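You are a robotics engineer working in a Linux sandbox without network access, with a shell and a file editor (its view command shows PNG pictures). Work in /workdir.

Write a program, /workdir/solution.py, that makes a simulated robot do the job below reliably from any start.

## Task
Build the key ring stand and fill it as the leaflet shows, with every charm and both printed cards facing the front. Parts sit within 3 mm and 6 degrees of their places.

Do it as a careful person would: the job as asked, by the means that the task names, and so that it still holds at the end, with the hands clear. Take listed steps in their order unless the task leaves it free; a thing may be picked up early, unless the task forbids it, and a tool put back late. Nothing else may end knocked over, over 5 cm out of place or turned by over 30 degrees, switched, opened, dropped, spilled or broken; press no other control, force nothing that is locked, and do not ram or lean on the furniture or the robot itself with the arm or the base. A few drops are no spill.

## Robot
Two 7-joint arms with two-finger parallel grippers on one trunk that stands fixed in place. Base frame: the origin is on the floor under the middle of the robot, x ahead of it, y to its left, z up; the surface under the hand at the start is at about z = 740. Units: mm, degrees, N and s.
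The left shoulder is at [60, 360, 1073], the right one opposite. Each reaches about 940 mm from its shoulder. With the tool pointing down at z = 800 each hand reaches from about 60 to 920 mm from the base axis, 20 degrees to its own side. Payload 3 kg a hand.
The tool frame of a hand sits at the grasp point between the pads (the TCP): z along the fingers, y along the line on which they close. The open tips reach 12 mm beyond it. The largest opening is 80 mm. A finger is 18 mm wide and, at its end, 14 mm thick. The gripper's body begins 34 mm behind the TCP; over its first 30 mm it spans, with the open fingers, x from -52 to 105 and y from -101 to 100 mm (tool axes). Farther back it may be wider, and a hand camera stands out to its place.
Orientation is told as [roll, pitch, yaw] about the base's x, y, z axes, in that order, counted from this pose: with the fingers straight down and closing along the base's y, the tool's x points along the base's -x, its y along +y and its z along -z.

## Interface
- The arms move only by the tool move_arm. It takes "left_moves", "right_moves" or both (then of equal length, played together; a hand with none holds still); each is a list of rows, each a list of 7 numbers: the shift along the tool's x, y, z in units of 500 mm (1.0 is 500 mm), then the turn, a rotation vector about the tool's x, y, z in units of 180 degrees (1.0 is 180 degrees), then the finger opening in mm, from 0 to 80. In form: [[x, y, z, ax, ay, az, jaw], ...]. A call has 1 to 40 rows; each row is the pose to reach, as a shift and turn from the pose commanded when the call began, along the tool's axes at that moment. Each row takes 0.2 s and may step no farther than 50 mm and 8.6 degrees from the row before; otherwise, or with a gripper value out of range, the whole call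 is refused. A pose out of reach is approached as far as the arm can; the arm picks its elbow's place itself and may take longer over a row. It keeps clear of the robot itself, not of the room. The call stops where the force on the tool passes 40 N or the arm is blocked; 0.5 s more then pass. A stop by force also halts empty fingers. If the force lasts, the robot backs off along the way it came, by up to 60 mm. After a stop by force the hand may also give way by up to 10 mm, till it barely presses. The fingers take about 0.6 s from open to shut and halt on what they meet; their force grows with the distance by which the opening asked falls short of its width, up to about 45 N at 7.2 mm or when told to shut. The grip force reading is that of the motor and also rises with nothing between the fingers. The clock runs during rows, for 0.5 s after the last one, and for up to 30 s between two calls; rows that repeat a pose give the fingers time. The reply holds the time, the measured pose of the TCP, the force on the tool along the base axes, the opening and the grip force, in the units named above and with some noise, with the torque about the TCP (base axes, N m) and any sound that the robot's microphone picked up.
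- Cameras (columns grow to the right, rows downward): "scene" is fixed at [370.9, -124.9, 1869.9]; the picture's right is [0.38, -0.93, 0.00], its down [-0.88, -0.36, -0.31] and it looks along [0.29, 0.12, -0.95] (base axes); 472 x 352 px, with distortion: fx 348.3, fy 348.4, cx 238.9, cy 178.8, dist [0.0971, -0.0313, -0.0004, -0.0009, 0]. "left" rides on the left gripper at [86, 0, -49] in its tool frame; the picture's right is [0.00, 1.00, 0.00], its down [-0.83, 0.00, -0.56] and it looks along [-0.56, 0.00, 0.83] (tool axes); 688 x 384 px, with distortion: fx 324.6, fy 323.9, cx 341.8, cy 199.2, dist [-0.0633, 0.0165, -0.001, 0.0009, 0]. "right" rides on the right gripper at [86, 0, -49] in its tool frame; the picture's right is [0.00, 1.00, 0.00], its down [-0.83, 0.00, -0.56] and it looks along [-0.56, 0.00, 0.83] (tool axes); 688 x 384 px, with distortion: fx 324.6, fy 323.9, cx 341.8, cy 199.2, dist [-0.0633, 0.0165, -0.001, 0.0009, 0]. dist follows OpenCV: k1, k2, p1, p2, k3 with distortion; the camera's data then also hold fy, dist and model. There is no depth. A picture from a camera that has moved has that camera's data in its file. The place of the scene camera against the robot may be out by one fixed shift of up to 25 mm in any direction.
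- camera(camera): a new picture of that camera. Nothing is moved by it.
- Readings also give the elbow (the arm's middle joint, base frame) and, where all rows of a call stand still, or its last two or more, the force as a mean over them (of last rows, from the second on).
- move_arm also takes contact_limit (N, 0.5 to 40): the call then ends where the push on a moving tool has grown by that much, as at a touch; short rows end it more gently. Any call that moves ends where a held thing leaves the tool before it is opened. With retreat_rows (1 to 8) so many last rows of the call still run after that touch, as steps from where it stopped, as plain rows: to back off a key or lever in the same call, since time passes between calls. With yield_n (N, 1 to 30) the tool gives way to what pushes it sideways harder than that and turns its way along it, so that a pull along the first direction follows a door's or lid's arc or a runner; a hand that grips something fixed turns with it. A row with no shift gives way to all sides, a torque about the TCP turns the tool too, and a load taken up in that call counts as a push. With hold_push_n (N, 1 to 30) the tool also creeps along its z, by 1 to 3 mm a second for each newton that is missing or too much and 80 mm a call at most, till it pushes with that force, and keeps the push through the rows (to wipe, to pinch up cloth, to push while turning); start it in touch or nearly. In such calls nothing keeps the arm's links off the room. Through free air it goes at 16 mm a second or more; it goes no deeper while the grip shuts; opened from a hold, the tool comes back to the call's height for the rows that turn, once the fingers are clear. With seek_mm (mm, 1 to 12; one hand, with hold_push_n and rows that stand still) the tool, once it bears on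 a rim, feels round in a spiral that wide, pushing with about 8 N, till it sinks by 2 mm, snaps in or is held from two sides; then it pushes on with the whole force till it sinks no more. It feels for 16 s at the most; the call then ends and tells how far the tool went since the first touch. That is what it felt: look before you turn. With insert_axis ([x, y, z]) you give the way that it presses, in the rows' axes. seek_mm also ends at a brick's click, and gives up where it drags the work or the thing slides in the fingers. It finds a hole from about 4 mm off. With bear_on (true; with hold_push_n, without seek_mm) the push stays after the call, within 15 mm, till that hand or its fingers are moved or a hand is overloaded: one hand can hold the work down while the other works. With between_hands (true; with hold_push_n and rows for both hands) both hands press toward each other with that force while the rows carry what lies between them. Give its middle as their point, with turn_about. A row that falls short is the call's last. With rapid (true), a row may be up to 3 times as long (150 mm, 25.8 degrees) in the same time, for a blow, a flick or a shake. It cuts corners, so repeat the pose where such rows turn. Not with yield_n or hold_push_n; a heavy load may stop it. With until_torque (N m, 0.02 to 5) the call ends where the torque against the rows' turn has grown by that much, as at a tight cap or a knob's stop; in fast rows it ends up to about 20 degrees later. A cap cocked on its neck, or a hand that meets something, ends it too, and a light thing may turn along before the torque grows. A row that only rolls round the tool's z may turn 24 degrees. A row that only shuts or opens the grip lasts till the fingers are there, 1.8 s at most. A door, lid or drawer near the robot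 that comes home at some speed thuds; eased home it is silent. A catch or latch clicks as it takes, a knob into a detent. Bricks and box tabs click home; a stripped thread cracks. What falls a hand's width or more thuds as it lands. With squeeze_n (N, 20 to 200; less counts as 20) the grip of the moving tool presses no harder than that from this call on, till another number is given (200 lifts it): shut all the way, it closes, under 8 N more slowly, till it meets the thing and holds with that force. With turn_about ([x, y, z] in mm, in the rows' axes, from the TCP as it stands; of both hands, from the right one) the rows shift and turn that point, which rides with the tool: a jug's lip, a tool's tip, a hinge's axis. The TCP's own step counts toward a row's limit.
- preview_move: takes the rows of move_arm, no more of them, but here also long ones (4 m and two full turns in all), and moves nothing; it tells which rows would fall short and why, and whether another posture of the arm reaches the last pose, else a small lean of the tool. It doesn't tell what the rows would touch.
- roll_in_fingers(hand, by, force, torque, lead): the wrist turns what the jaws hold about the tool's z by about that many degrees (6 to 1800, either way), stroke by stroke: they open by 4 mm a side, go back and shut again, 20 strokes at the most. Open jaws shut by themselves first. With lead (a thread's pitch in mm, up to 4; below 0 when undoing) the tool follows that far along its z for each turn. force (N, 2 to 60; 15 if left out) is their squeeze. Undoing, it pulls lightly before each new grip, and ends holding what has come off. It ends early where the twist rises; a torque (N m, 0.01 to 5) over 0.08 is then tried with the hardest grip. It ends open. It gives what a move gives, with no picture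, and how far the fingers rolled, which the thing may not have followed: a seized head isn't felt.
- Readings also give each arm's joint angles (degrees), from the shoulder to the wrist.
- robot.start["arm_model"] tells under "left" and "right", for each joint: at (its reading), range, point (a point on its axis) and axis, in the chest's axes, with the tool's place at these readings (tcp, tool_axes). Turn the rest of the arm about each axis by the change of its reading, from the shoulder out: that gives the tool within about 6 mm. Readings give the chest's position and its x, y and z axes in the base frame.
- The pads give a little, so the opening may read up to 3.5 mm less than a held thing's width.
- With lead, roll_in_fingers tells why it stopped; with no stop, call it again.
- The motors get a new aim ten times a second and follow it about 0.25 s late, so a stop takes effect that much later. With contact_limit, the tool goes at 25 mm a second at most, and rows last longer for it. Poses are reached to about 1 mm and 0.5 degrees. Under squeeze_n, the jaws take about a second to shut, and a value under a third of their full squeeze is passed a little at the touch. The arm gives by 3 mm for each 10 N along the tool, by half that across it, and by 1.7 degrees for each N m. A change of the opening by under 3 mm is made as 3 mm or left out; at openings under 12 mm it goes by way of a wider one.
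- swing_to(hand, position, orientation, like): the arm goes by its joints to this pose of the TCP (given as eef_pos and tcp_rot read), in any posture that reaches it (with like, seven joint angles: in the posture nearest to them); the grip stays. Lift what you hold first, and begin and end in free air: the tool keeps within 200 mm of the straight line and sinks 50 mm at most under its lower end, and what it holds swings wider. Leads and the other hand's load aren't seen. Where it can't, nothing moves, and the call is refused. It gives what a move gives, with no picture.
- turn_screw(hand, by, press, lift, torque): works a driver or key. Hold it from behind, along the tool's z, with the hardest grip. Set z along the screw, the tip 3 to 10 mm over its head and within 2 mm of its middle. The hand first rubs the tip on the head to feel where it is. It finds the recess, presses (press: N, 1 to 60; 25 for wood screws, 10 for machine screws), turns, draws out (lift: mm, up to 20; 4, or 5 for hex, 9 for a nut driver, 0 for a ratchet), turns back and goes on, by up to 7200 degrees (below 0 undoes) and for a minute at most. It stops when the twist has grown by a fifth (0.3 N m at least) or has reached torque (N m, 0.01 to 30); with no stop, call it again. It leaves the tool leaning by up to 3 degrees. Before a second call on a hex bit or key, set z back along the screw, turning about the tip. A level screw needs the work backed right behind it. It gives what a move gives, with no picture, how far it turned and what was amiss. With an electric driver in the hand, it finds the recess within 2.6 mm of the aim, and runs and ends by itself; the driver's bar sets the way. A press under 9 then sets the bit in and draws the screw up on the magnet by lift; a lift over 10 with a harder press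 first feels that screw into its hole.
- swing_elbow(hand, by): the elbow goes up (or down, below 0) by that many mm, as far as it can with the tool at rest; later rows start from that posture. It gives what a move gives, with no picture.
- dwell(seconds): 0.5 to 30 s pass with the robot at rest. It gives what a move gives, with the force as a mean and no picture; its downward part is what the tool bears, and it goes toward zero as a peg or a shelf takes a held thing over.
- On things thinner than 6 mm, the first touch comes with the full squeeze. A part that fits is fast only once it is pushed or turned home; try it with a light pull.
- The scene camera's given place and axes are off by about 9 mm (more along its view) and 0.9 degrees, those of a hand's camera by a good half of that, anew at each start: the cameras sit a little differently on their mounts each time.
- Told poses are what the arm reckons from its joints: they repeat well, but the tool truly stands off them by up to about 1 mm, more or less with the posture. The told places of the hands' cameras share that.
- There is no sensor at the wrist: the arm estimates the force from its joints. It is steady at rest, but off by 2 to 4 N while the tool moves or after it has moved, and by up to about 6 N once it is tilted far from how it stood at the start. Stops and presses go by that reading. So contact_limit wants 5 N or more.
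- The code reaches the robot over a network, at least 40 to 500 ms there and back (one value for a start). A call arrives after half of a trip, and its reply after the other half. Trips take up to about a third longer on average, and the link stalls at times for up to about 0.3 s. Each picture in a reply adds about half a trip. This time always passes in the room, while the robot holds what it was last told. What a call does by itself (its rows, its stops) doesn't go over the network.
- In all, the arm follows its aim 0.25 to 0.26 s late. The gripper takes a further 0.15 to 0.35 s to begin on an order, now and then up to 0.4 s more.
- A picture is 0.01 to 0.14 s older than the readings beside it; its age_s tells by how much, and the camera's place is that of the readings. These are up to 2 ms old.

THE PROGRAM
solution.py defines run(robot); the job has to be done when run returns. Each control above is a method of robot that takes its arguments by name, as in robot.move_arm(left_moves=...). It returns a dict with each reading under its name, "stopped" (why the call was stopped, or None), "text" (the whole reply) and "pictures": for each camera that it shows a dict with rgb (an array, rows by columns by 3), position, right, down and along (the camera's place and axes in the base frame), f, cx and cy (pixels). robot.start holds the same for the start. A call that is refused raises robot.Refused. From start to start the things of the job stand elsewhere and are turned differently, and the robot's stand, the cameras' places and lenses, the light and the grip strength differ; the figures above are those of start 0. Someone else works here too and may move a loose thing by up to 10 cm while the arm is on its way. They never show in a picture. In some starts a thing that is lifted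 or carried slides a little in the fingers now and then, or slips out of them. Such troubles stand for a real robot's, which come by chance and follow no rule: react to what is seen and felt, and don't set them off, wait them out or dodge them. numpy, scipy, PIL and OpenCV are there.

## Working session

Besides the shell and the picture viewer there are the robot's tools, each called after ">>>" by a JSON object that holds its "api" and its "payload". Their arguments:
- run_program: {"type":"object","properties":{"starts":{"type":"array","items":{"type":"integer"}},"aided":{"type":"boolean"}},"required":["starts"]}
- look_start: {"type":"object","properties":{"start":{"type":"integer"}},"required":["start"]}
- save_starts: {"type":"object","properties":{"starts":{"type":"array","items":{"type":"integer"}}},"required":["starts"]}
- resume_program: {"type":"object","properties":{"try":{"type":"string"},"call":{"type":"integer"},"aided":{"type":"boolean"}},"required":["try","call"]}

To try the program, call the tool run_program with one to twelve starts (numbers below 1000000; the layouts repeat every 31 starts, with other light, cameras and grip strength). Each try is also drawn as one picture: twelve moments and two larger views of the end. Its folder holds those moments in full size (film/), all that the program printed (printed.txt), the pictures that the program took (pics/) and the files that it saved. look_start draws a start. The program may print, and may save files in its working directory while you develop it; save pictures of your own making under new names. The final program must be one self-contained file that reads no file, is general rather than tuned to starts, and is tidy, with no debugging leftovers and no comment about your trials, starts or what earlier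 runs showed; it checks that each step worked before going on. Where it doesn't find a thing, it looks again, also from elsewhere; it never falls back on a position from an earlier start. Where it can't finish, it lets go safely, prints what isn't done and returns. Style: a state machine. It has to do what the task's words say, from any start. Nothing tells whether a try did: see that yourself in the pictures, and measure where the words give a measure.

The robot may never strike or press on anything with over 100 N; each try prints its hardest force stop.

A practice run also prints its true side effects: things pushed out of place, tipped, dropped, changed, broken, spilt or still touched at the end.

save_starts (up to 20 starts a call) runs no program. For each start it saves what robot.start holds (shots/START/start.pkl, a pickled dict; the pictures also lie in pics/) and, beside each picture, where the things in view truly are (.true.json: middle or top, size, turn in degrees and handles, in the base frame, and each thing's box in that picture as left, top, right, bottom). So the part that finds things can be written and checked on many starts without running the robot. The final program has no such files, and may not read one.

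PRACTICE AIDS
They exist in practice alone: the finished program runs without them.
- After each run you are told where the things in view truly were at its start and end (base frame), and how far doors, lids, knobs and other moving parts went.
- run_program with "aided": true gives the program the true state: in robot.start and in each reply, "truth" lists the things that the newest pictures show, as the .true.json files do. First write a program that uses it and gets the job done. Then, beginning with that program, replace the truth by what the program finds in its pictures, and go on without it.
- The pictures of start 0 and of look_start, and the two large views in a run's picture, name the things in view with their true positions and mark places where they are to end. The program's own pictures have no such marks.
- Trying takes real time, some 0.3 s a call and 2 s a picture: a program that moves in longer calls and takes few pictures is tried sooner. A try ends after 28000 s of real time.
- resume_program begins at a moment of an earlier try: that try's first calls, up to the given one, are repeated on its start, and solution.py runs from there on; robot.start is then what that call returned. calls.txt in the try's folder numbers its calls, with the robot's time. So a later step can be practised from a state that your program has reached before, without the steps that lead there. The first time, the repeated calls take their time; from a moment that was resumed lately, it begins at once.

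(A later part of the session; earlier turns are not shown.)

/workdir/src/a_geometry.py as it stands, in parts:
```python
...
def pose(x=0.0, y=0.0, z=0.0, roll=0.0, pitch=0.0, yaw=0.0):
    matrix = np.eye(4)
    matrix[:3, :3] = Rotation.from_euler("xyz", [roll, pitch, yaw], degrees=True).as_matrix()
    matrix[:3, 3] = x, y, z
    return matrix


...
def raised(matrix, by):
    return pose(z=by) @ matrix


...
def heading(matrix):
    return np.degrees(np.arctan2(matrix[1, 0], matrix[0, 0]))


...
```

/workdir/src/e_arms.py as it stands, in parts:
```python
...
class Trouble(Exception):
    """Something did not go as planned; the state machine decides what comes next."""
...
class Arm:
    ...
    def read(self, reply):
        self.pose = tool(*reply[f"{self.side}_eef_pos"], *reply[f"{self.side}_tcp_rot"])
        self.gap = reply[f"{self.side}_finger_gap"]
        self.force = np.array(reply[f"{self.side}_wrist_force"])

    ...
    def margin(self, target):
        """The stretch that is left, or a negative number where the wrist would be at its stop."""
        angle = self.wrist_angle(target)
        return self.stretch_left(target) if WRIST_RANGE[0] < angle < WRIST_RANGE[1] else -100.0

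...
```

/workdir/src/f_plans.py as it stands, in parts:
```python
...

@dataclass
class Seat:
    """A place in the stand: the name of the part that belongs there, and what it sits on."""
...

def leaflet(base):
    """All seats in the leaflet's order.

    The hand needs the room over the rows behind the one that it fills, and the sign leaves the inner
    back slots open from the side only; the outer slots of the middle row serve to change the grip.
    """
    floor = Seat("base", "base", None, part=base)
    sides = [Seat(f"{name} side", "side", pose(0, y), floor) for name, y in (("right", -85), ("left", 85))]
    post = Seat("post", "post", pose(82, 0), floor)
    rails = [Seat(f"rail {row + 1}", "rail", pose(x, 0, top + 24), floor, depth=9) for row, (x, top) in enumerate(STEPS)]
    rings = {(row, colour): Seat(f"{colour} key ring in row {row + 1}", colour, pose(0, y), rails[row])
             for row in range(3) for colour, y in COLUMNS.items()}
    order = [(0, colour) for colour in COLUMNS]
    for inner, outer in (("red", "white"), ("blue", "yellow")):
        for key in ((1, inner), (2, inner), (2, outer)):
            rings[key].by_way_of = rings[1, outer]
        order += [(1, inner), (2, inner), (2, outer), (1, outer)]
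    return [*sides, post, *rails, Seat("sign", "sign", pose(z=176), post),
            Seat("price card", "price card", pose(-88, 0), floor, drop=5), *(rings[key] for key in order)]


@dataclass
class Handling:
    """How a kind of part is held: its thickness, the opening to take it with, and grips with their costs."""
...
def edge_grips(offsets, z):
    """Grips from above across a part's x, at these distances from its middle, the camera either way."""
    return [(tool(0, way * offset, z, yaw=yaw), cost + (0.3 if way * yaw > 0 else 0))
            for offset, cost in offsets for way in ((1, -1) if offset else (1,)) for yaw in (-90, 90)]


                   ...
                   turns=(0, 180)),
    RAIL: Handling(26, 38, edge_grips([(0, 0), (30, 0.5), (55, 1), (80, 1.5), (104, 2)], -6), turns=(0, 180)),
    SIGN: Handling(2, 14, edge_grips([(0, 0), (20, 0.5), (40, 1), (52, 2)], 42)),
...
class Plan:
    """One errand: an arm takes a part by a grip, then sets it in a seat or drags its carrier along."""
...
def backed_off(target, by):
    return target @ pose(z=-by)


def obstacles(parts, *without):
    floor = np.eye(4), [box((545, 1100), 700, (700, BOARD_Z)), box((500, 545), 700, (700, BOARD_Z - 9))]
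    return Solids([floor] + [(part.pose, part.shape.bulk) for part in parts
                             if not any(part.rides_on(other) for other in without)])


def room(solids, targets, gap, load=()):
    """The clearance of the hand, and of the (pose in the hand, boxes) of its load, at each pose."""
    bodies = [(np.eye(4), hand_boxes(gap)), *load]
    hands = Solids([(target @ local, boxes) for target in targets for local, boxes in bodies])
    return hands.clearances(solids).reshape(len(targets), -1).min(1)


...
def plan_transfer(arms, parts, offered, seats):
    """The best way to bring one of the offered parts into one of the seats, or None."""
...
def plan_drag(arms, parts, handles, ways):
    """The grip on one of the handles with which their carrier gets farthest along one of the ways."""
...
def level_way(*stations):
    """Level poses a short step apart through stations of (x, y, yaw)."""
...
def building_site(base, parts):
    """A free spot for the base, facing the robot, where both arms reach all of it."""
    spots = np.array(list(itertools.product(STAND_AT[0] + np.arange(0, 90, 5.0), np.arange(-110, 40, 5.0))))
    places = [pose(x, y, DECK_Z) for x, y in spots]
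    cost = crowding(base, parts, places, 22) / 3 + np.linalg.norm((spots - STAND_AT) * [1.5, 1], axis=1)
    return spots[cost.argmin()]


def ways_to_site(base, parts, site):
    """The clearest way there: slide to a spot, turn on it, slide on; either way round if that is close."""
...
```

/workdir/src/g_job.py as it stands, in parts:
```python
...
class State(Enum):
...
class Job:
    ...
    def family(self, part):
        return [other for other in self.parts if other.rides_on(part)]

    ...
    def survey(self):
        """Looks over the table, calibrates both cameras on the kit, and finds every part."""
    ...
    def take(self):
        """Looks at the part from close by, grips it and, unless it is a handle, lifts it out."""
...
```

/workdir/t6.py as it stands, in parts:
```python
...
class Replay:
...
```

```bash
cd /workdir && cat src/g_job.py; cat devlib.py; cat t6.py
```

```text
# --------------------------------------------------------------------------- the state machine

LOOSE = [3, 3, 0.7, 0.15, 0.15, 1.0]             # doubts: mm along and degrees about x, y, z
IN_SEAT = [0.8, 0.8, 0.5, 0.3, 0.5, 0.3]
IN_FINGERS = [1.2, 0.5, 1.0, 0.3, 1.0, 0.3]
CAMERA = [4, 4, 8, 0.5, 0.5, 0.5]
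WELL_SEEN = 0.55                                 # share of a part's edges that a good fit meets
FEELING_ROUND = ((0, 0), (0.9, 0), (-0.9, 0), (0, 1.3), (0, -1.3), (1.8, 0), (-1.8, 0))
MOST_SETBACKS = 6


class State(Enum):
    SURVEY = "survey"
    CHOOSE = "choose"
    TAKE = "take"
    DRAG = "drag"
    SET_IN = "set_in"
    CHECK = "check"
    SEARCH = "search"
    INSPECT = "inspect"
    FINISH = "finish"


def angle_between(first, second):
    return np.linalg.norm(to_vector(inv(first) @ second)[3:])


def distance_between(first, second):
    return np.linalg.norm((first - second)[:3, 3])


class Job:
    """Each state is a method that does one step and names the next state."""

    def __init__(self, robot):
        self.arms = self.left, self.right = Arm(robot, "left"), Arm(robot, "right")
        self.parts, self.seats = [], []
        self.base = self.rack = self.site = self.plan = self.missing = None
        self.setbacks = 0

    def run(self):
        state = State.SURVEY
        while state is not None:
            try:
                state = getattr(self, state.value)()
            except Trouble as trouble:
                state = self.after_trouble(state, trouble)

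    def after_trouble(self, state, trouble):
        print(f"{state.value}: {trouble}")
        return State.FINISH if state is not State.FINISH else None

    # ---- getting about

    def travel(self, arm, goal, jaw=None):
        """Brings the arm to the goal, with the other one out of its way."""
        for other in self.arms:
            if other is not arm and distance_between(other.aim, other.rest) > 20:
                other.move(*plan_route(other, self.parts, other.rest, other.gap))
        holding = self.held_by(arm) is not None
        arm.move(*plan_route(arm, self.parts, goal, arm.gap if holding else max(arm.gap, jaw or 0)), jaw=jaw)

    def held_by(self, arm):
        return next((part for part in self.parts if part.carrier is arm.grasp), None)

    def family(self, part):
        return [other for other in self.parts if other.rides_on(part)]

    # ---- measuring

    def add(self, *arguments, **named):
        self.parts.append(Part(*arguments, **named))
        return self.parts[-1]

    def measure(self, picture, root):
        """Fits a loose thing and what stands on it anew; tells whether it is still about where it was."""
        before = root.local
        if root.shape is RAIL:
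            doubt = [2, 3, 1, 0.5, 2, 1]
        else:
            doubt, root.local = LOOSE, pose(*before[:2, 3], DECK_Z, yaw=heading(before))
        fit([picture], self.parts, {root: doubt})
        if support([picture], self.parts, self.family(root)) >= WELL_SEEN:
            return True
        root.local, self.missing = before, root
        return False

    def fitted_pose(self, picture, part, doubt):
        """Where one picture shows a part that has some play in its seat, and how well."""
        nominal = part.local
        fit([picture], self.parts, {part: doubt})
        result = part.pose, support([picture], self.parts, [part])
        part.local = nominal
        return result

    def locate(self, pictures, part, region):
        """Searches the region for a loose thing; tells whether it was found."""
        taken = [other.pose for other in self.parts if other.shape is part.shape and other is not part]
        before = part.local
        for guess in candidates(pictures, PATTERNS[part.shape], region, 3 + len(taken)):
            if any((np.abs((inv(other) @ guess)[:2, 3]) < (20, 200)).all() for other in taken):
                continue
            if settle(pictures, self.parts, part, guess) >= WELL_SEEN + 0.1:
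                return True
        part.local = before
        return False

    # ---- states

    def survey(self):
        """Looks over the table, calibrates both cameras on the kit, and finds every part."""
        pictures = {arm: [] for arm in self.arms}
        for x, aside, z, yaw in ((540, 270, 1040, 0), (690, 175, 1010, 50), (690, 175, 1010, -20),
                                 (690, 175, 1010, -90), (690, 175, 1010, -160)):
            paths = {}
            for arm in self.arms:
                goal, arm.jaw = tool(x, aside * arm.sign - 25, z, yaw=yaw * arm.sign), 14
                paths[arm] = arm.path((goal, FAST)) + [goal]
            drive(paths)
            for arm in self.arms:
                pictures[arm].append(arm.look())
        self.parts = []
        self.base = self.add("base", BASE, np.eye(4))
        guess = candidates(sum(pictures.values(), []), PATTERNS[BASE], TABLE, 1)[0]
        for arm in self.arms:
            self.base.local = guess
            fit(pictures[arm], self.parts, {self.base: [4, 4, 0.3, 0.05, 0.05, 1.5]}, CAMERA)
        if settle(pictures[self.right], self.parts, self.base, self.base.local) < WELL_SEEN + 0.1:
            raise Trouble("the base is not to be seen")
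        self.find_kit(pictures)
        for arm in self.arms:
            roots = {part: LOOSE for part in self.parts if part.carrier is None and part.shape is not RAIL}
            fit(pictures[arm], self.parts, roots, CAMERA, search=False)
        self.tell_colours(pictures[self.left])
        self.seats = leaflet(self.base)
        return State.CHOOSE

    def find_kit(self, pictures):
        holder = self.add("parts holder", HOLDER, np.eye(4))
        for y in (90, 20):
            self.add("side", SIDE, pose(0, y), holder)
        self.add("post", POST, pose(0, -60, yaw=90), holder)
        self.rack = self.add("card rack", RACK, np.eye(4))
        self.add("sign", SIGN, pose(RACK_ROWS[3], 50), self.rack)
        self.add("price card", PRICE_CARD, pose(RACK_ROWS[3], -85), self.rack)
        for x, y in itertools.product(RACK_ROWS[:3], RACK_COLUMNS):
            self.add("key ring", KEY_RING, pose(x, y), self.rack, lean=CARD_LEAN)
        rails = [self.add("rail", RAIL, np.eye(4)) for _ in STEPS]
        for part in (holder, self.rack, *rails):
            order = self.arms if part is self.rack else self.arms[::-1]
            if not any(self.locate(pictures[arm], part, TABLE) for arm in order):
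                raise Trouble(f"the {part.name} is not to be seen")

    def tell_colours(self, pictures):
        """Names each key ring after the colour of its card; there are three of each."""
        rings = [part for part in self.parts if part.shape is KEY_RING]
        colours = [face_colour(pictures, self.parts, ring) for ring in rings]
        if any(colour is None for colour in colours):
            raise Trouble("not every key ring is to be seen")
        names = [name for name in CARD_COLOURS for _ in STEPS]
        misfit = np.linalg.norm(np.array(colours)[:, None] - [CARD_COLOURS[name] for name in names], axis=2)
        for ring, index in zip(rings, linear_sum_assignment(misfit ** 2)[1]):
            ring.name = names[index]

    def choose(self):
        """Picks the next errand."""
        seat = next((seat for seat in self.seats if seat.part is None), None)
        if seat is None:
            return State.INSPECT
        self.plan = self.plan_for_base() or self.plan_for(seat) or self.plan_for_rack()
        if self.plan is None:
            raise Trouble(f"no way to put in the {seat.label}")
        return State.TAKE

    def plan_for_base(self):
        """With one side in it for a handle, the base is turned to face the robot and drawn near."""
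        sides = [seat.part for seat in self.seats if seat.part is not None]
        if len(sides) != 1:
            return None
        if self.site is None:
            self.site = building_site(self.base, self.parts)
        if abs(heading(self.base.pose)) < 2.5 and np.linalg.norm(self.base.pose[:2, 3] - self.site) < 6:
            return None
        return plan_drag(self.arms, self.parts, sides, ways_to_site(self.base, self.parts, self.site))

    def plan_for(self, seat):
        seated = [other.part for other in self.seats]
        offered = [part for part in self.parts if part.name == seat.wants and part not in seated]
        offered = [part for part in offered if part.root is self.base] or offered
        if seat.wants == "side":
            return plan_transfer(self.arms, self.parts, offered, [s for s in self.seats[:2] if s.part is None])
        plan = plan_transfer(self.arms, self.parts, offered, [seat])
        if plan is None and seat.by_way_of is not None and offered[0].root is not self.base:
            plan = plan_transfer(self.arms, self.parts, offered, [seat.by_way_of])
        return plan

    def plan_for_rack(self):
        """A rack whose back row is out of reach is drawn a little nearer by a card in its middle."""
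        x, y = self.rack.pose[:2, 3]
        yaw = heading(self.rack.pose)
        cards = sorted(self.family(self.rack)[1:], key=lambda card: abs(card.local[1, 3]) + card.local[0, 3] / 10)
        return plan_drag(self.arms, self.parts, cards[:2], [level_way((x, y, yaw), (x - 35, y, yaw))])

    def take(self):
        """Looks at the part from close by, grips it and, unless it is a handle, lifts it out."""
        plan = self.plan
        arm, part, handling = plan.arm, plan.part, plan.handling
        planned = plan.taking
        self.travel(arm, backed_off(planned, 30), jaw=handling.opening)
        picture = arm.look()
        if not self.measure(picture, part.root):
            return State.SEARCH
        if distance_between(plan.taking, planned) > 5 or angle_between(plan.taking, planned) > 3:
            return State.CHOOSE
        target = plan.taking
        if part.carrier is not None:
            firm = part.carrier if part.shape not in (SIDE, POST) else part
            target = self.fitted_pose(picture, firm, IN_SEAT)[0] @ inv(firm.pose) @ target
        arm.move((backed_off(target, 20), CAREFUL), (target, SLOW))
        arm.move(jaw=0)
        if not -2.0 < arm.gap - handling.thickness < 0.7 or arm.gap < 0.5:
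            arm.move(jaw=handling.opening)
            arm.move((backed_off(target, 30), CAREFUL))
            raise Trouble(f"the fingers did not close on the {part.name}")
        if plan.drag:
            return State.DRAG
        local = inv(plan.grip)
        local[[0, 2], 3] += (inv(arm.pose) @ target)[[0, 2], 3]
        arm.grasp.local = np.eye(4)
        part.put(local, arm.grasp)
        arm.move((raised(target, SEAT_DEPTH + HOVER), SLOW))
        return State.SET_IN

    def drag(self):
        """Slides a carrier over the board by the part that stands in it."""
        arm, carrier = self.plan.arm, self.plan.part.root
        hold = inv(carrier.pose) @ arm.aim
        drive({arm: [place @ hold for place in self.plan.drag]})
        carrier.local = self.plan.drag[-1]
        self.let_go(arm)
        return State.CHOOSE if self.measure(arm.look(), carrier) else State.SEARCH

    def let_go(self, arm):
        arm.move(jaw=self.plan.handling.opening)
        arm.move((backed_off(arm.aim, 30), CAREFUL))

    def set_in(self):
        """Carries the held part over its seat, measures both, feels the part in and lets it go."""
        arm, part, seat = self.plan.arm, self.plan.part, self.plan.seat
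        self.travel(arm, raised(seat.pose @ inv(arm.grasp.local @ part.local), seat.depth + HOVER))
        picture = arm.look()
        before = seat.pose
        if not self.measure(picture, self.base):
            return State.SEARCH
        if distance_between(seat.pose, before) > 5:
            return State.SET_IN
        host, target = seat.host.part, seat.pose
        if host is not self.base:
            target = self.fitted_pose(picture, host, IN_SEAT)[0] @ seat.local
        fit([picture], self.parts, {arm.grasp: IN_FINGERS})
        held = arm.grasp.local @ part.local
        if not any(self.feel_in(arm, target @ pose(x, y) @ inv(held), seat) for x, y in FEELING_ROUND):
            raise Trouble(f"the {seat.label} does not go in")
        part.put(seat.local, host, CARD_LEAN if part.shape is KEY_RING else 0)
        self.let_go(arm)
        return State.CHECK

    def feel_in(self, arm, goal, seat):
        """Lowers the part a little past the rim; if the hand gets there, the part is pushed home."""
        arm.move((raised(goal, seat.depth + 2.5), SLOW))
        aim = pose(*np.clip((goal - arm.pose)[:2, 3], -1, 1) * 0.7) @ goal
        arm.move((raised(aim, seat.depth + 2), CREEP), (raised(aim, seat.depth - 5), CREEP))
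        if arm.pose[2, 3] - goal[2, 3] > seat.depth - 2.3:
            arm.move((raised(aim, seat.depth + 3), SLOW))
            return False
        for push in (2.5, 6, 12) if not seat.drop else (-seat.drop,):
            arm.move((raised(aim, -push), CREEP))
            if arm.pose[2, 3] - goal[2, 3] < seat.drop + 2:
                arm.move((raised(arm.aim, arm.pose[2, 3] - arm.aim[2, 3] - 0.3), SLOW))
                return True
        arm.move((raised(aim, seat.depth + 3), SLOW))
        return False

    def check(self):
        """Makes sure from a picture that the part sits in its seat."""
        arm, part, seat = self.plan.arm, self.plan.part, self.plan.seat
        picture = arm.look()
        self.measure(picture, self.base)
        found, quality = self.fitted_pose(picture, part, [1.5, 1.5, 2, 1.5, 2, 0.7])
        if part.name == seat.wants and seat is next(s for s in self.seats if s.part is None) or part.shape is SIDE:
            seat.part = part
            print(f"{seat.label} is in")
        return State.CHOOSE

    def search(self):
        """Looks for a thing that is no longer where it was, first near that place, then all over."""
        part, arm = self.missing, self.plan.arm
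        x, y = part.pose[:2, 3]
        pictures = []
        for back, aside, yaw in ((50, 0, 0), (0, 60, -90), (120, 120, -45), (120, -120, 0)):
            self.travel(arm, arm.within_reach(tool(x - back, y + aside * arm.sign, 1030, yaw=yaw * arm.sign)))
            pictures.append(arm.look())
            near = np.clip([[x - 130, y - 130], [x + 130, y + 130]], *TABLE)
            if self.locate(pictures, part, near if len(pictures) < 4 else TABLE):
                print(f"the {part.name} was found again")
                return State.SET_IN if self.held_by(arm) else State.CHOOSE
        raise Trouble(f"the {part.name} is not to be found")

    def inspect(self):
        self.travel(self.left, self.base.pose @ tool(-170, 0, 230, pitch=-25))
        self.left.look()
        return State.FINISH

    def finish(self):
        for arm in self.arms:
            arm.move(*plan_route(arm, self.parts, arm.rest, arm.gap))
        undone = [seat.label for seat in self.seats if seat.part is None]
        print("not done: " + ", ".join(undone) if undone or not self.seats else "the stand is built and filled")


def run(robot):
    Job(robot).run()
import pickle,glob,json,time,sys,re
import numpy as np,cv2
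np.set_printoptions(precision=2,suppress=True,linewidth=170)
for _f in sorted(glob.glob('/workdir/src/[a-y]_*.py')): exec(compile(open(_f).read(),_f,'exec'))
class FakeArm:
    def __init__(s,side,st,gap=12):
        s.side=side;s.calibration=np.eye(4);s.gap=gap
        s.mount=inv(tool(*st[side+'_eef_pos'],*st[side+'_tcp_rot']))@told_pose(st['pictures'][side])
def loadlog(path,skip=0):
    log=pickle.load(open(path,'rb'));A={s:FakeArm(s,log[0]) for s in('left','right')}
    return [Picture(r['pictures'][s],A[s]) for r in log[skip:] for s in A if s in r.get('pictures',{})],A
def overlay(p,parts,s=2,only=None,crop=None):
    im=cv2.resize(p.rgb.clip(0,255).astype(np.uint8),None,fx=s,fy=s,interpolation=cv2.INTER_CUBIC);occ=p.occluders(parts)
    off=np.arange(-3,3.1,.5)
    for part in only or parts:
        e=Edges(p,part,occ);st=e.strength(off);m,w=nearest_peaks(st,off,np.zeros(len(st)),1.)
        for q,ok in zip(e.pixels,(abs(m)<1)&(w>.15)):
            cv2.circle(im,tuple(np.round(((q+.5)*s-.5)*16).astype(int).tolist()),12,(0,255,0) if ok else (255,0,255),-1,cv2.LINE_AA,4)
    if crop: im=im[int(crop[1]*s):int(crop[3]*s),int(crop[0]*s):int(crop[2]*s)]
    return im
def save(n,im): cv2.imwrite(n,np.ascontiguousarray(im[:,:,::-1]) if im.ndim==3 else im)
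def tile(ims,c=2):
    ims=list(ims)+[ims[0]*0]*(-len(ims)%c)
    return np.vstack([np.hstack(ims[i:i+c]) for i in range(0,len(ims),c)])
def truth(start):
    T={}
    for f in glob.glob(f'/workdir/shots/{start%31}/pics/*.true.json'):
        for t in json.load(open(f))['things']: T[(t['name'],tuple(t['centre']))]=t
    return list(T.values())
def ortho(p,frame,w,h,s=2):
    g=np.stack(np.meshgrid(np.arange(-w*s,w*s)/s,np.arange(-h*s,h*s)/s,indexing='xy'),-1);g=np.concatenate([g,0*g[...,:1]],-1)
    px,ok=p.project(apply(frame,g));return (sample(p.rgb,px,cv2.INTER_CUBIC)*ok[...,None]).clip(0,255).astype(np.uint8)
def calibrated(st,run='011'):
    P,A=loadlog(f'runs/{run}_start{st}/log.pkl',1)
    t=[t for t in truth(st) if 'stand base' in t['name']][0]
    for side in A:
        base=Part('base',BASE,pose(t['centre'][0],t['centre'][1],DECK_Z,yaw=t['yaw']+90))
        Q=[p for p in P if p.arm.side==side]
        for k in (1,0): fit(Q,[base],{base:[4,4,.3,.05,.05,1.5]},[4,4,8,.5,.5,.5],search=k)
    return P,A,base
def gridded(im,w,h,s,step=10):
    im=im.copy()
    for k in range(-30,31):
        u=int((k*step+w)*s);v=int((k*step+h)*s)
        if 0<=u<im.shape[1]: im[:6,u]=(0,255,255);im[::4,u]=(0,255,255) if k%5==0 else im[::4,u]
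        if 0<=v<im.shape[0]: im[v,:6]=(0,255,255);im[v,::4]=(0,255,255) if k%5==0 else im[v,::4]
    return im
# dry run of survey (logged pictures) and of all plans, with perfect execution
from devlib import *
import devlib
class Replay:
    def __init__(s,log): s.start=log[0];s.log=log[1:]
    def camera(s,camera): return s.log.pop(0)
    def move_arm(s,**k): r=dict(s.start);r['left_finger_gap']=r['right_finger_gap']=12;return r
def dry(job,verbose=True):
    worst=[]
    for arm in job.arms: arm.aim=arm.pose=arm.rest;arm.gap=14
    n=0
    while True:
        t0=time.time()
        try:
            if job.choose() is not State.TAKE: break
        except Trouble as e: print('  TROUBLE',e);break
        p=job.plan;arm=p.arm;n+=1
        def go(goal,gap):
            legs=plan_route(arm,job.parts,goal,gap);path=arm.path(*legs)
            held=[q for q in job.parts if q.rides_on(arm)];load=[(inv(arm.pose)@q.pose,q.shape.bulk) for q in held]
            r=room(obstacles(job.parts,arm),path,gap,load).min();m=min(arm.margin(x) for x in path);top=max(x[2,3] for x in path)
            arm.aim=arm.pose=goal;worst.append((r,m));return '[n%d top%.0f r%.0f m%.0f]'%(len(path),top,r,m)
        for o in job.arms:
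            if o is not arm: o.aim=o.pose=o.rest
        a=go(backed_off(p.taking,30),p.handling.opening)
        g=np.round([*p.grip[:3,3],*Rotation.from_matrix((p.grip@DOWNWARD)[:3,:3]).as_euler('xyz',degrees=True)[1:]])
        if p.drag:
            c=p.part.root;hold=inv(c.pose)@p.taking
            cl=Solids([(w,c.shape.boxes) for w in p.drag]).clearances(Solids([(q.pose,q.shape.bulk) for q in job.parts if not q.rides_on(c)])).min()
            c.local=p.drag[-1];arm.aim=arm.pose=backed_off(c.pose@hold,30)
            print('  drag',arm.side,c.name,g,a,len(p.drag),'to',c.pose[:2,3],round(heading(c.pose)),'clear %.0f'%cl,'%.1fs'%(time.time()-t0))
        else:
            arm.aim=arm.pose=raised(p.taking,22);p.part.put(inv(p.grip),arm.grasp)
            b=go(raised(p.seat.pose@p.grip,p.seat.depth+HOVER),p.handling.thickness)
            arm.aim=arm.pose=backed_off(raised(p.seat.pose@p.grip,p.seat.drop),30)
            p.part.put(p.seat.local,p.seat.host.part,CARD_LEAN if p.part.shape is KEY_RING else 0)
            if p.seat is next(s for s in job.seats if s.part is None) or p.part.shape is SIDE: p.seat.part=p.part
            if verbose: print('  ',arm.side,p.part.name,'->',p.seat.label,g,a,b,'%.1fs'%(time.time()-t0))
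        if n>40: break
    print('  ops',n,'worst room/margin',np.min(worst,0))
if __name__=='__main__':
  for st in map(int,sys.argv[1:]):
    job=Job(Replay(pickle.load(open(f'runs/011_start{st}/log.pkl','rb'))));t0=time.time();job.survey()
    print(st,'%.1fs'%(time.time()-t0),[p.name[0] for p in job.parts if p.shape is KEY_RING],[to_vector(p.pose)[[0,1,2,5]].round(1).tolist() for p in job.parts if p.carrier is None])
    dry(job,len(sys.argv)==2)
```

```bash
cd /workdir && python t6.py 0 2>&1 | head -40 & sleep 60; kill %1 2>/dev/null; pkill -f t6.py; true
```

```text
0 11.8s ['b', 'w', 'y', 'r', 'r', 'y', 'w', 'b', 'w', 'b', 'r', 'y'] [[711.5, -21.5, 769.5, 171.3], [795.8, -319.3, 769.9, 0.1], [702.3, 270.3, 769.2, 0.2], [629.7, -324.5, 773.2, 0.0], [686.6, -324.5, 773.3, 0.0], [528.5, -330.1, 767.7, 0.2]]
   right side -> left side [-2.  0. 40.  0.  0.] [n16 top1060 r7 m34] [n25 top852 r10 m62] 0.3s
  drag right base [-2.  0. 40.  0.  0.] [n1 top840 r7 m117] 50 to [660.  -5.] 0 clear 11 0.9s
  drag left card rack [  0.   0.  54.   0. -90.] [n13 top1051 r18 m264] 4 to [667.34 270.35] 0 clear 22 0.1s
  drag left card rack [  0.   0.  54.   0. -90.] [n1 top853 r18 m297] 4 to [632.34 270.35] 0 clear 22 0.1s
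  drag left card rack [  0.   0.  54.   0. -90.] [n1 top853 r18 m331] 4 to [597.34 270.35] 0 clear 22 0.1s
  drag left card rack [  0.   0.  54.   0. -90.] [n1 top853 r18 m365] 4 to [562.34 270.35] 0 clear 22 0.1s
  drag left card rack [  0.   0.  54.   0. -90.] [n1 top853 r18 m398] 4 to [527.34 270.35] 0 clear 22 0.1s
  drag left card rack [  0.   0.  54.   0. -90.] [n1 top853 r18 m432] 4 to [492.34 270.35] 0 clear 22 0.1s
  drag left card rack [  0.   0.  54.   0. -90.] [n1 top853 r18 m464] 4 to [457.34 270.35] 0 clear 23 0.1s
  drag left card rack [  0.   0.  54.   0. -90.] [n1 top853 r18 m497] 4 to [422.34 270.35] 0 clear 23 0.1s
  drag left card rack [  0.   0.  54.   0. -90.] [n1 top853 r18 m529] 4 to [387.34 270.35] 0 clear 23 0.1s
  drag left card rack [  0.   0.  54.   0. -90.] [n1 top853 r18 m559] 4 to [352.34 270.35] 0 clear 55 0.1s
  drag left card rack [  0.   0.  54.   0. -90.] [n1 top853 r18 m589] 4 to [317.34 270.35] 0 clear 90 0.1s
  drag left card rack [  0.   0.  54.   0. -90.] [n1 top853 r18 m617] 4 to [282.34 270.35] 0 clear 125 0.1s
  drag left card rack [  0.   0.  54.   0. -90.] [n1 top853 r18 m642] 4 to [247.34 270.35] 0 clear 160 0.1s
  drag left card rack [  0.   0.  54.   0. -90.] [n1 top853 r18 m662] 4 to [212.34 270.35] 0 clear 195 0.1s
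  drag left card rack [  0.   0.  54.   0. -90.] [n1 top853 r18 m677] 4 to [177.34 270.35] 0 clear 230 0.1s
  drag left card rack [  0.   0.  54.   0. -90.] [n1 top853 r18 m682] 4 to [142.34 270.35] 0 clear 265 0.2s
  drag left card rack [  0.   0.  54.   0. -90.] [n1 top853 r18 m679] 4 to [107.34 270.35] 0 clear 300 0.1s
  drag left card rack [  0.   0.  54.   0. -90.] [n1 top853 r18 m667] 4 to [ 72.34 270.35] 0 clear 335 0.1s
  drag left card rack [  0.   0.  54.   0. -90.] [n1 top853 r18 m648] 4 to [ 37.34 270.35] 0 clear 354 0.1s
  drag left card rack [  0.   0.  54.   0. -90.] [n1 top853 r18 m624] 4 to [  2.34 270.35] 0 clear 363 0.1s
  drag left card rack [  0.   0.  54.   0. -90.] [n1 top853 r18 m597] 4 to [-32.66 270.35] 0 clear 398 0.1s
  drag left card rack [  0.   0.  54.   0. -90.] [n1 top853 r18 m568] 4 to [-67.66 270.35] 0 clear 433 0.1s
  drag left card rack [  0.   0.  54.   0. -90.] [n1 top853 r18 m537] 4 to [-102.66  270.35] 0 clear 468 0.1s
  drag left card rack [  0.   0.  54.   0. -90.] [n1 top853 r18 m506] 4 to [-137.66  270.35] 0 clear 503 0.2s
  drag left card rack [  0.   0.  54.   0. -90.] [n1 top853 r18 m473] 4 to [-172.66  270.35] 0 clear 538 0.1s
  drag left card rack [  0.   0.  54.   0. -90.] [n1 top853 r18 m441] 4 to [-207.66  270.35] 0 clear 573 0.1s
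  drag left card rack [  0.   0.  54.   0. -90.] [n1 top853 r18 m407] 4 to [-242.66  270.35] 0 clear 608 0.1s
  drag left card rack [  0.   0.  54.   0. -90.] [n1 top853 r18 m374] 4 to [-277.66  270.35] 0 clear 643 0.1s
  drag left card rack [  0.   0.  54.   0. -90.] [n1 top853 r18 m340] 4 to [-312.66  270.35] 0 clear 678 0.1s
  drag left card rack [  0.   0.  54.   0. -90.] [n1 top853 r18 m306] 4 to [-347.66  270.35] 0 clear 713 0.1s
  drag left card rack [  0.   0.  54.   0. -90.] [n1 top853 r18 m272] 4 to [-382.66  270.35] 0 clear 748 0.1s
  drag left card rack [  0.   0.  54.   0. -90.] [n1 top853 r18 m238] 4 to [-417.66  270.35] 0 clear 783 0.2s
  drag left card rack [  0.   0.  54.   0. -90.] [n1 top853 r18 m204] 4 to [-452.66  270.35] 0 clear 818 0.1s
  drag left card rack [  0.   0.  54.   0. -90.] [n1 top853 r18 m170] 4 to [-487.66  270.35] 0 clear 853 0.1s
  drag left card rack [  0.   0.  54.   0. -90.] [n1 top853 r18 m135] 4 to [-522.66  270.35] 0 clear 888 0.1s
  drag left card rack [  0.   0.  54.   0. -90.] [n1 top853 r18 m101] 4 to [-557.66  270.35] 0 clear 923 0.1s
  drag left card rack [  0.   0.  54.   0. -90.] [n1 top853 r18 m66] 4 to [-592.66  270.35] 0 clear 958 0.1s
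```

View /workdir/start0/pics/000_scene.png

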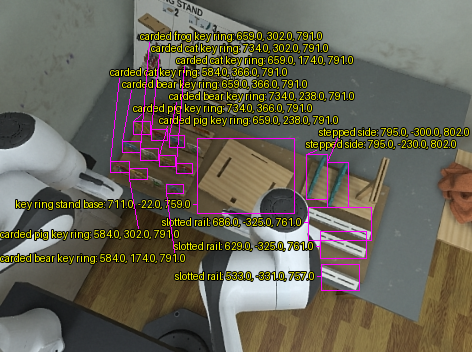

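```bash
cd /workdir && cat > t7.py <<'E'
from t6 import *
st=0
job=Job(Replay(pickle.load(open(f'runs/011_start{st}/log.pkl','rb'))));job.survey()
pickle.dump([(p.name,p.pose) for p in job.parts],open('/tmp/p.pkl','wb'))
sides=[p for p in job.parts if p.shape is SIDE]
job.base.local=pose(660,-5,DECK_Z)
for k in (0,1):
    part=sides[k];solids=obstacles(job.parts,part)
    for arm in job.arms:
      for grip,cost in HANDLING[SIDE].grips[:4]:
        seat=job.seats[0]
        plan=Plan(arm,part,grip,0,seat)
        taking,seated=plan.taking,seat.pose@grip
        opened=[taking, backed_off(taking, 15), backed_off(taking, 30), seated, backed_off(seated, 15)]
        closed = [raised(taking, SEAT_DEPTH + HOVER), raised(seated, seat.depth + HOVER)]
        print(k,arm.side,cost,np.array([arm.margin(t) for t in opened+closed]),room(solids,opened,24),room(solids,closed,9))
E
python t7.py
```

```text
0 left 0.0 [-135.43 -134.56 -133.94   56.29   57.42 -134.26   57.83] [ 7. 19. 25. 28. 43.] [25. 50.]
0 left 1.0 [-135.43 -134.56 -133.94   56.29   57.42 -134.26   57.83] [ 7. 19. 25. 28. 43.] [25. 50.]
0 left 1.0 [-109.71 -106.57 -103.69   82.25   85.78 -108.11   84.36] [13.19 23.97 29.5  26.62 41.39] [30.64 48.62]
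0 left 2.0 [-109.71 -106.57 -103.69   82.25   85.78 -108.11   84.36] [13.19 23.97 29.5  26.62 41.39] [30.64 48.62]
0 right 0.0 [ 59.55  60.66  61.43 148.19 149.5   61.06 149.97] [ 7. 19. 25. 28. 43.] [25. 50.]
0 right 1.0 [ 59.55  60.66  61.43 148.19 149.5   61.06 149.97] [ 7. 19. 25. 28. 43.] [25. 50.]
0 right 1.0 [ 91.6   95.73  99.52 177.48 181.63  93.83 180.04] [13.19 23.97 29.5  26.62 41.39] [30.64 48.62]
0 right 2.0 [ 91.6   95.73  99.52 177.48 181.63  93.83 180.04] [13.19 23.97 29.5  26.62 41.39] [30.64 48.62]
1 left 0.0 [-180.76 -179.92 -179.34   56.29   57.42 -179.65   57.83] [-25. -25. -25.  28.  43.] [-25.  50.]
1 left 1.0 [-180.76 -179.92 -179.34   56.29   57.42 -179.65   57.83] [-29. -25. -25.  28.  43.] [-25.  50.]
1 left 1.0 [-156.15 -153.18 -150.46   82.25   85.78 -154.66   84.36] [-18.81 -18.   -20.22  26.62  41.39] [-18.81  48.62]
1 left 2.0 [-156.15 -153.18 -150.46   82.25   85.78 -154.66   84.36] [-29.   -20.37 -20.22  26.62  41.39] [-18.81  48.62]
1 right 0.0 [ 68.5   69.62  70.4  148.19 149.5   70.03 149.97] [-25. -25. -25.  28.  43.] [-25.  50.]
1 right 1.0 [ 68.5   69.62  70.4  148.19 149.5   70.03 149.97] [-29. -25. -25.  28.  43.] [-25.  50.]
1 right 1.0 [100.91 105.1  108.95 177.48 181.63 103.18 180.04] [-18.81 -18.   -20.22  26.62  41.39] [-18.81  48.62]
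1 right 2.0 [100.91 105.1  108.95 177.48 181.63 103.18 180.04] [-29.   -20.37 -20.22  26.62  41.39] [-18.81  48.62]
```

```bash
cd /workdir && python - <<'E'
import re
f=open('src/f_plans.py').read()
old=f[f.index('def leaflet(base):'):f.index('@dataclass\nclass Handling')]
new='''def leaflet(base):
    """The seats in the leaflet's order, as stages within which the order is free.

    The hand needs the room over the rows behind the one that it fills, and the sign leaves the inner
    back slots open from the side only; the outer slots of the middle row serve to change the grip.
    """
    floor = Seat("base", "base", None, part=base)
    sides = [Seat(f"{name} side", "side", pose(0, y), floor) for name, y in (("right", -85), ("left", 85))]
    post = Seat("post", "post", pose(82, 0), floor)
    rails = [Seat(f"rail {row + 1}", "rail", pose(x, 0, top + 24), floor, depth=9) for row, (x, top) in enumerate(STEPS)]
    cards = [Seat("sign", "sign", pose(z=176), post), Seat("price card", "price card", pose(-88, 0), floor, drop=5)]
    rings = {(row, colour): Seat(f"{colour} key ring in row {row + 1}", colour, pose(0, y), rails[row])
             for row in range(3) for colour, y in COLUMNS.items()}
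    order = [(0, colour) for colour in COLUMNS]
    for inner, outer in (("red", "white"), ("blue", "yellow")):
        for key in ((1, inner), (2, inner), (2, outer)):
            rings[key].by_way_of = rings[1, outer]
        order += [(1, inner), (2, inner), (2, outer), (1, outer)]
    return [[*sides, post], *([seat] for seat in (*rails, *cards, *(rings[key] for key in order)))]


'''
open('src/f_plans.py','w').write(f.replace(old,new))
g=open('src/g_job.py').read()
old=g[g.index('    def choose(self):'):g.index('    def take(self):')]
new='''    def due(self):
        """The empty seats of the first stage that has any."""
        empty = ([seat for seat in stage if seat.part is None] for stage in self.stages)
        return next(filter(None, empty), [])

    def choose(self):
        """Picks the next errand."""
        due = self.due()
        if not due:
            return State.INSPECT
        self.plan = self.plan_for_base()
        for name in dict.fromkeys(seat.wants for seat in due):
            self.plan = self.plan or self.plan_for([seat for seat in due if seat.wants == name])
        self.plan = self.plan or self.plan_for_rack(due[0])
        if self.plan is None:
            raise Trouble(f"no way to put in the {due[0].label}")
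        return State.TAKE

    def plan_for_base(self):
        """With one side in it for a handle, the base is turned to face the robot and drawn near."""
        handles = [seat.part for seat in self.seats if seat.part is not None]
        if len(handles) != 1:
            return None
        if self.site is None:
            self.site = building_site(self.base, self.parts)
        if abs(heading(self.base.pose)) < 2.5 and np.linalg.norm(self.base.pose[:2, 3] - self.site) < 6:
            return None
        return plan_drag(self.arms, self.parts, handles, ways_to_site(self.base, self.parts, self.site))

    def offered_for(self, seat):
        """The parts that could go into a seat; one that waits in the stand for a new grip comes first."""
        seated = [other.part for other in self.seats]
        offered = [part for part in self.parts if part.name == seat.wants and part not in seated]
        return [part for part in offered if part.root is self.base] or offered

    def plan_for(self, seats):
        offered, halfway = self.offered_for(seats[0]), seats[0].by_way_of
        plan = plan_transfer(self.arms, self.parts, offered, seats)
        if plan is None and halfway is not None and offered[0].root is not self.base:
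            plan = plan_transfer(self.arms, self.parts, offered, [halfway])
        return plan

    def plan_for_rack(self, seat):
        """A rack with a card that is out of reach is drawn a little nearer by a card in its middle."""
        if self.rack_drawn or self.offered_for(seat)[0].root is not self.rack:
            return None
        self.rack_drawn = True
        x, y = self.rack.pose[:2, 3]
        yaw = heading(self.rack.pose)
        cards = sorted(self.family(self.rack)[1:], key=lambda card: abs(card.local[1, 3]) + card.local[0, 3] / 10)
        return plan_drag(self.arms, self.parts, cards[:2], [level_way((x, y, yaw), (x - 35, y, yaw))])

'''
g=g.replace(old,new)
g=g.replace("self.parts, self.seats = [], []","self.parts, self.stages, self.seats = [], [], []\n        self.rack_drawn = False")
g=g.replace("self.seats = leaflet(self.base)","self.stages = leaflet(self.base)\n        self.seats = sum(self.stages, [])")
g=g.replace("if part.name == seat.wants and seat is next(s for s in self.seats if s.part is None) or part.shape is SIDE:","if any(seat is due for due in self.due()):")
open('src/g_job.py','w').write(g)
t=open('t6.py').read()
t=t.replace("if p.seat is next(s for s in job.seats if s.part is None) or p.part.shape is SIDE: p.seat.part=p.part","if any(p.seat is d for d in job.due()): p.seat.part=p.part")
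open('t6.py','w').write(t)
E
timeout 200 python t6.py 0
```

```text
0 10.9s ['b', 'w', 'y', 'r', 'r', 'y', 'w', 'b', 'w', 'b', 'r', 'y'] [[711.5, -21.5, 769.5, 171.3], [795.8, -319.3, 769.9, 0.1], [702.3, 270.3, 769.2, 0.2], [629.7, -324.5, 773.2, 0.0], [686.6, -324.5, 773.3, 0.0], [528.5, -330.1, 767.7, 0.2]]
   right side -> left side [-2.  0. 40.  0.  0.] [n16 top1060 r7 m34] [n25 top852 r10 m62] 0.2s
  drag right base [-2.  0. 40.  0.  0.] [n1 top840 r7 m117] 50 to [660.  -5.] 0 clear 11 0.9s
   right post -> post [  0. -25. 168.   0.  90.] [n18 top988 r10 m53] [n19 top1025 r10 m31] 0.3s
   right side -> right side [-2.  0. 40.  0.  0.] [n19 top987 r7 m39] [n15 top952 r10 m65] 0.4s
   right rail -> rail 1 [ 0.  0. -6.  0. 90.] [n17 top859 r12 m151] [n18 top940 r10 m146] 0.4s
   right rail -> rail 2 [   0. -104.   -6.    0.   90.] [n20 top951 r12 m145] [n14 top888 r6 m156] 0.5s
  TROUBLE no way to put in the rail 3
  ops 6 worst room/margin [ 5.5  30.94]
```

```bash
cd /workdir && cat >> t6.py <<'E'
def explain(job,seat=None):
    seat=seat or job.due()[0]
    for part in job.offered_for(seat):
        h=HANDLING[part.shape];solids=obstacles(job.parts,part)
        for arm,turn,(grip,cost) in itertools.product(job.arms,h.turns,h.grips):
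            plan=Plan(arm,part,grip,turn,seat)
            taking, seated = plan.taking, raised(seat.pose @ grip, seat.drop)
            opened = [taking, backed_off(taking, 15), backed_off(taking, 30), seated, backed_off(seated, 15)]
            closed = [raised(taking, SEAT_DEPTH + HOVER), raised(seated, seat.depth + HOVER)]
            m=np.array([arm.margin(t) for t in opened+closed]);r=np.r_[room(solids,opened,h.opening),room(solids,closed,h.thickness)]
            g=np.round([*grip[:3,3],*Rotation.from_matrix((grip@DOWNWARD)[:3,:3]).as_euler('xyz',degrees=True)[1:]])
            if m.min()>-20 or r.min()>0: print(arm.side[0],part.pose[:2,3].round(),turn,g,m.round(),r.round(1))
E
python - <<'E'
s=open('/workdir/t6.py').read()
i=s.index("if __name__");j=s.index("def explain")
s=s[:i]+s[j:]+s[i:j]
s=s.replace("except Trouble as e: print('  TROUBLE',e);break","except Trouble as e: print('  TROUBLE',e);explain(job);break")
open('/workdir/t6.py','w').write(s)
E
timeout 200 python t6.py 0 | tail -40
```

```text
0 10.1s ['b', 'w', 'y', 'r', 'r', 'y', 'w', 'b', 'w', 'b', 'r', 'y'] [[711.5, -21.5, 769.5, 171.3], [795.8, -319.3, 769.9, 0.1], [702.3, 270.3, 769.2, 0.2], [629.7, -324.5, 773.2, 0.0], [686.6, -324.5, 773.3, 0.0], [528.5, -330.1, 767.7, 0.2]]
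   right side -> left side [-2.  0. 40.  0.  0.] [n16 top1060 r7 m34] [n25 top852 r10 m62] 0.2s
  drag right base [-2.  0. 40.  0.  0.] [n1 top840 r7 m117] 50 to [660.  -5.] 0 clear 11 0.8s
   right post -> post [  0. -25. 168.   0.  90.] [n18 top988 r10 m53] [n19 top1025 r10 m31] 0.3s
   right side -> right side [-2.  0. 40.  0.  0.] [n19 top987 r7 m39] [n15 top952 r10 m65] 0.6s
   right rail -> rail 1 [ 0.  0. -6.  0. 90.] [n17 top859 r12 m151] [n18 top940 r10 m146] 0.4s
   right rail -> rail 2 [   0. -104.   -6.    0.   90.] [n20 top951 r12 m145] [n14 top888 r6 m156] 0.5s
  TROUBLE no way to put in the rail 3
l [ 528. -330.] 0 [  0.   0.  -6.   0. -90.] [ 3.  9. 14. 63. 63.  7. 63.] [ -3.1  10.3  23.8 -37.  -39.   21.6 -35. ]
l [ 528. -330.] 0 [  0.  30.  -6.   0. -90.] [29. 34. 40. 78. 78. 33. 78.] [ -3.1  10.4  23.8 -37.  -39.   21.6 -35. ]
l [ 528. -330.] 0 [  0.  55.  -6.   0. -90.] [49. 56. 61. 89. 89. 54. 89.] [ -3.   10.4  23.8 -32.  -32.   21.6 -32. ]
l [ 528. -330.] 0 [  0.  80.  -6.   0. -90.] [70. 76. 82. 99. 99. 75. 99.] [-3.  10.4 23.8 -7.  -7.  21.6 -7. ]
l [ 528. -330.] 0 [  0. 104.  -6.   0. -90.] [ 90.  96. 102. 109. 109.  94. 109.] [-3.  10.4 23.9  6.   9.  21.7  9. ]
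l [ 528. -330.] 180 [  0.   0.  -6.   0. -90.] [ 3.  9. 14. 63. 63.  7. 63.] [ -3.1  10.3  23.8 -37.  -39.   21.6 -35. ]
l [ 528. -330.] 180 [  0. -30.  -6.   0. -90.] [29. 34. 40. 48. 48. 33. 48.] [ -3.1  10.4  23.8 -37.  -39.   21.6 -35. ]
l [ 528. -330.] 180 [  0. -55.  -6.   0. -90.] [49. 56. 61. 35. 35. 54. 35.] [ -3.   10.4  23.8 -32.  -32.   21.6 -32. ]
l [ 528. -330.] 180 [  0. -80.  -6.   0. -90.] [70. 76. 82. 21. 21. 75. 21.] [-3.  10.4 23.8 -7.  -7.  21.6 -7. ]
l [ 528. -330.] 180 [   0. -104.   -6.    0.  -90.] [ 90.  96. 102.   7.   7.  94.   7.] [-3.  10.4 23.9  6.  12.  21.7 12. ]
r [ 528. -330.] 0 [ 0.  0. -6.  0. 90.] [376. 388. 400.  68.  68. 386.  68.] [ -3.1  10.3  23.8 -37.  -39.   21.6 -35. ]
r [ 528. -330.] 0 [ 0. 30. -6.  0. 90.] [373. 385. 397.  53.  53. 383.  53.] [ -3.1  10.4  23.8 -37.  -39.   21.6 -35. ]
r [ 528. -330.] 0 [  0. -30.  -6.   0.  90.] [377. 389. 401.  82.  82. 387.  82.] [ -3.1  10.3  23.7 -37.  -39.   21.5 -35. ]
r [ 528. -330.] 0 [ 0. 55. -6.  0. 90.] [370. 382. 393.  40.  40. 380.  40.] [ -3.   10.4  23.8 -32.  -32.   21.6 -32. ]
r [ 528. -330.] 0 [  0. -55.  -6.   0.  90.] [376. 388. 400.  93.  93. 386.  93.] [ -3.1  10.3  23.7 -32.  -32.   21.5 -32. ]
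r [ 528. -330.] 0 [ 0. 80. -6.  0. 90.] [365. 377. 388.  27.  27. 375.  27.] [-3.  10.4 23.8 -7.  -7.  21.6 -7. ]
r [ 528. -330.] 0 [  0. -80.  -6.   0.  90.] [374. 386. 398. 103. 103. 384. 103.] [-3.2 10.3 23.7 -7.  -7.  21.5 -7. ]
r [ 528. -330.] 0 [  0. 104.  -6.   0.  90.] [359. 371. 382.  13.  13. 369.  13.] [-3.  10.4 23.9  6.  12.  21.7 12. ]
r [ 528. -330.] 0 [   0. -104.   -6.    0.   90.] [371. 383. 395. 112. 112. 381. 112.] [-3.2 10.2 23.7  6.   9.  21.5  9. ]
r [ 528. -330.] 180 [ 0.  0. -6.  0. 90.] [376. 388. 400.  68.  68. 386.  68.] [ -3.1  10.3  23.8 -37.  -39.   21.6 -35. ]
r [ 528. -330.] 180 [ 0. 30. -6.  0. 90.] [377. 389. 401.  53.  53. 387.  53.] [ -3.1  10.3  23.7 -37.  -39.   21.5 -35. ]
r [ 528. -330.] 180 [  0. -30.  -6.   0.  90.] [373. 385. 397.  82.  82. 383.  82.] [ -3.1  10.4  23.8 -37.  -39.   21.6 -35. ]
r [ 528. -330.] 180 [ 0. 55. -6.  0. 90.] [376. 388. 400.  40.  40. 386.  40.] [ -3.1  10.3  23.7 -32.  -32.   21.5 -32. ]
r [ 528. -330.] 180 [ 0. 80. -6.  0. 90.] [374. 386. 398.  27.  27. 384.  27.] [-3.2 10.3 23.7 -7.  -7.  21.5 -7. ]
r [ 528. -330.] 180 [  0. 104.  -6.   0.  90.] [371. 383. 395.  13.  13. 381.  13.] [-3.2 10.2 23.7  6.  12.  21.5 12. ]
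  ops 6 worst room/margin [ 5.5  30.94]
```

```bash
cd /workdir && python - <<'E'
f=open('src/f_plans.py').read()
f=f.replace("""    RAIL: Handling(26, 38, edge_grips([(0, 0), (30, 0.5), (55, 1), (80, 1.5), (104, 2)], -6), turns=(0, 180)),""",
"""    RAIL: Handling(26, 38, [(grip, cost + extra) for z, extra in ((-6, 0), (1, 2))
                            for grip, cost in edge_grips([(0, 0), (30, 0.5), (55, 1), (80, 1.5), (104, 2)], z)],
                   turns=(0, 180)),""")
open('src/f_plans.py','w').write(f)
E
timeout 200 python t6.py 0 | tail -40
```

```text
0 13.2s ['b', 'w', 'y', 'r', 'r', 'y', 'w', 'b', 'w', 'b', 'r', 'y'] [[711.5, -21.5, 769.5, 171.3], [795.8, -319.3, 769.9, 0.1], [702.3, 270.3, 769.2, 0.2], [629.7, -324.5, 773.2, 0.0], [686.6, -324.5, 773.3, 0.0], [528.5, -330.1, 767.7, 0.2]]
   right side -> left side [-2.  0. 40.  0.  0.] [n16 top1060 r7 m34] [n25 top852 r10 m62] 0.4s
  drag right base [-2.  0. 40.  0.  0.] [n1 top840 r7 m117] 50 to [660.  -5.] 0 clear 11 1.3s
   right post -> post [  0. -25. 168.   0.  90.] [n18 top988 r10 m53] [n19 top1025 r10 m31] 0.3s
   right side -> right side [-2.  0. 40.  0.  0.] [n19 top987 r7 m39] [n15 top952 r10 m65] 0.4s
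   right rail -> rail 1 [ 0.  0. -6.  0. 90.] [n17 top859 r12 m151] [n18 top940 r10 m146] 0.5s
   right rail -> rail 2 [   0. -104.   -6.    0.   90.] [n20 top951 r12 m145] [n14 top888 r6 m156] 0.7s
   right rail -> rail 3 [   0. -104.    1.    0.   90.] [n12 top859 r13 m178] [n15 top903 r9 m111] 0.3s
   left sign -> sign [  0.   0.  42.   0. -90.] [n13 top1051 r16 m52] [n16 top1029 r10 m15] 0.1s
   left price card -> price card [  0.   0.  30.   0. -90.] [n13 top1037 r22 m12] [n20 top1041 r10 m11] 0.4s
   left yellow -> yellow key ring in row 1 [  0.   0.  54.   0. -90.] [n10 top873 r18 m178] [n10 top923 r10 m185] 0.2s
   left blue -> blue key ring in row 1 [  0.   0.  54.   0. -90.] [n8 top911 r18 m187] [n12 top948 r10 m155] 0.3s
   left red -> red key ring in row 1 [  0.   0.  54.   0. -90.] [n13 top911 r18 m159] [n17 top948 r10 m124] 0.7s
   left white -> white key ring in row 1 [  0.   0.  54.   0. -90.] [n12 top911 r18 m128] [n16 top948 r10 m89] 0.7s
   left red -> white key ring in row 2 [  0. -11.  54.   0. -90.] [n14 top981 r18 m84] [n14 top976 r9 m41] 0.7s
  TROUBLE no way to put in the red key ring in row 2
l [660. -90.] 0 [  0.   0.  54.   0. -90.] [56. 56. 55. 89. 89. 55. 88.] [ -1.5  -1.5   1.5 -22.  -20.    0.  -20. ]
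l [660. -90.] 0 [  0.  11.  54.   0. -90.] [63. 62. 61. 95. 94. 62. 94.] [-12.5  -9.5  -9.5 -22.  -20.   -9.5 -20. ]
l [660. -90.] 0 [  0. -11.  54.   0. -90.] [50. 49. 48. 83. 82. 49. 82.] [  7.    9.5   9.5 -22.  -20.    9.5 -20. ]
l [660. -90.] 0 [ 0. 26. 39. 70. 90.] [144. 150. 157. 164. 170. 148. 169.] [-27.  -27.  -13.4  -1.9   3.2 -27.  -13.8]
r [660. -90.] 0 [ 0.  0. 54.  0. 90.] [149. 148. 147. 124. 123. 148. 122.] [ -1.5  -1.5   1.5 -22.  -20.    0.  -20. ]
r [660. -90.] 0 [ 0. 11. 54.  0. 90.] [144. 144. 142. 118. 118. 143. 117.] [-12.5  -9.5  -9.5 -22.  -20.   -9.5 -20. ]
r [660. -90.] 0 [  0. -11.  54.   0.  90.] [153. 153. 151. 129. 128. 152. 128.] [  7.    9.5   9.5 -22.  -20.    9.5 -20. ]
r [660. -90.] 0 [  0. -26.  39.  70. -90.] [191. 193. 195. 182. 186. 195. 186.] [ 8.  14.  14.2 -1.9  3.2 20.4 12.5]
  ops 14 worst room/margin [ 5.5  11.02]
```

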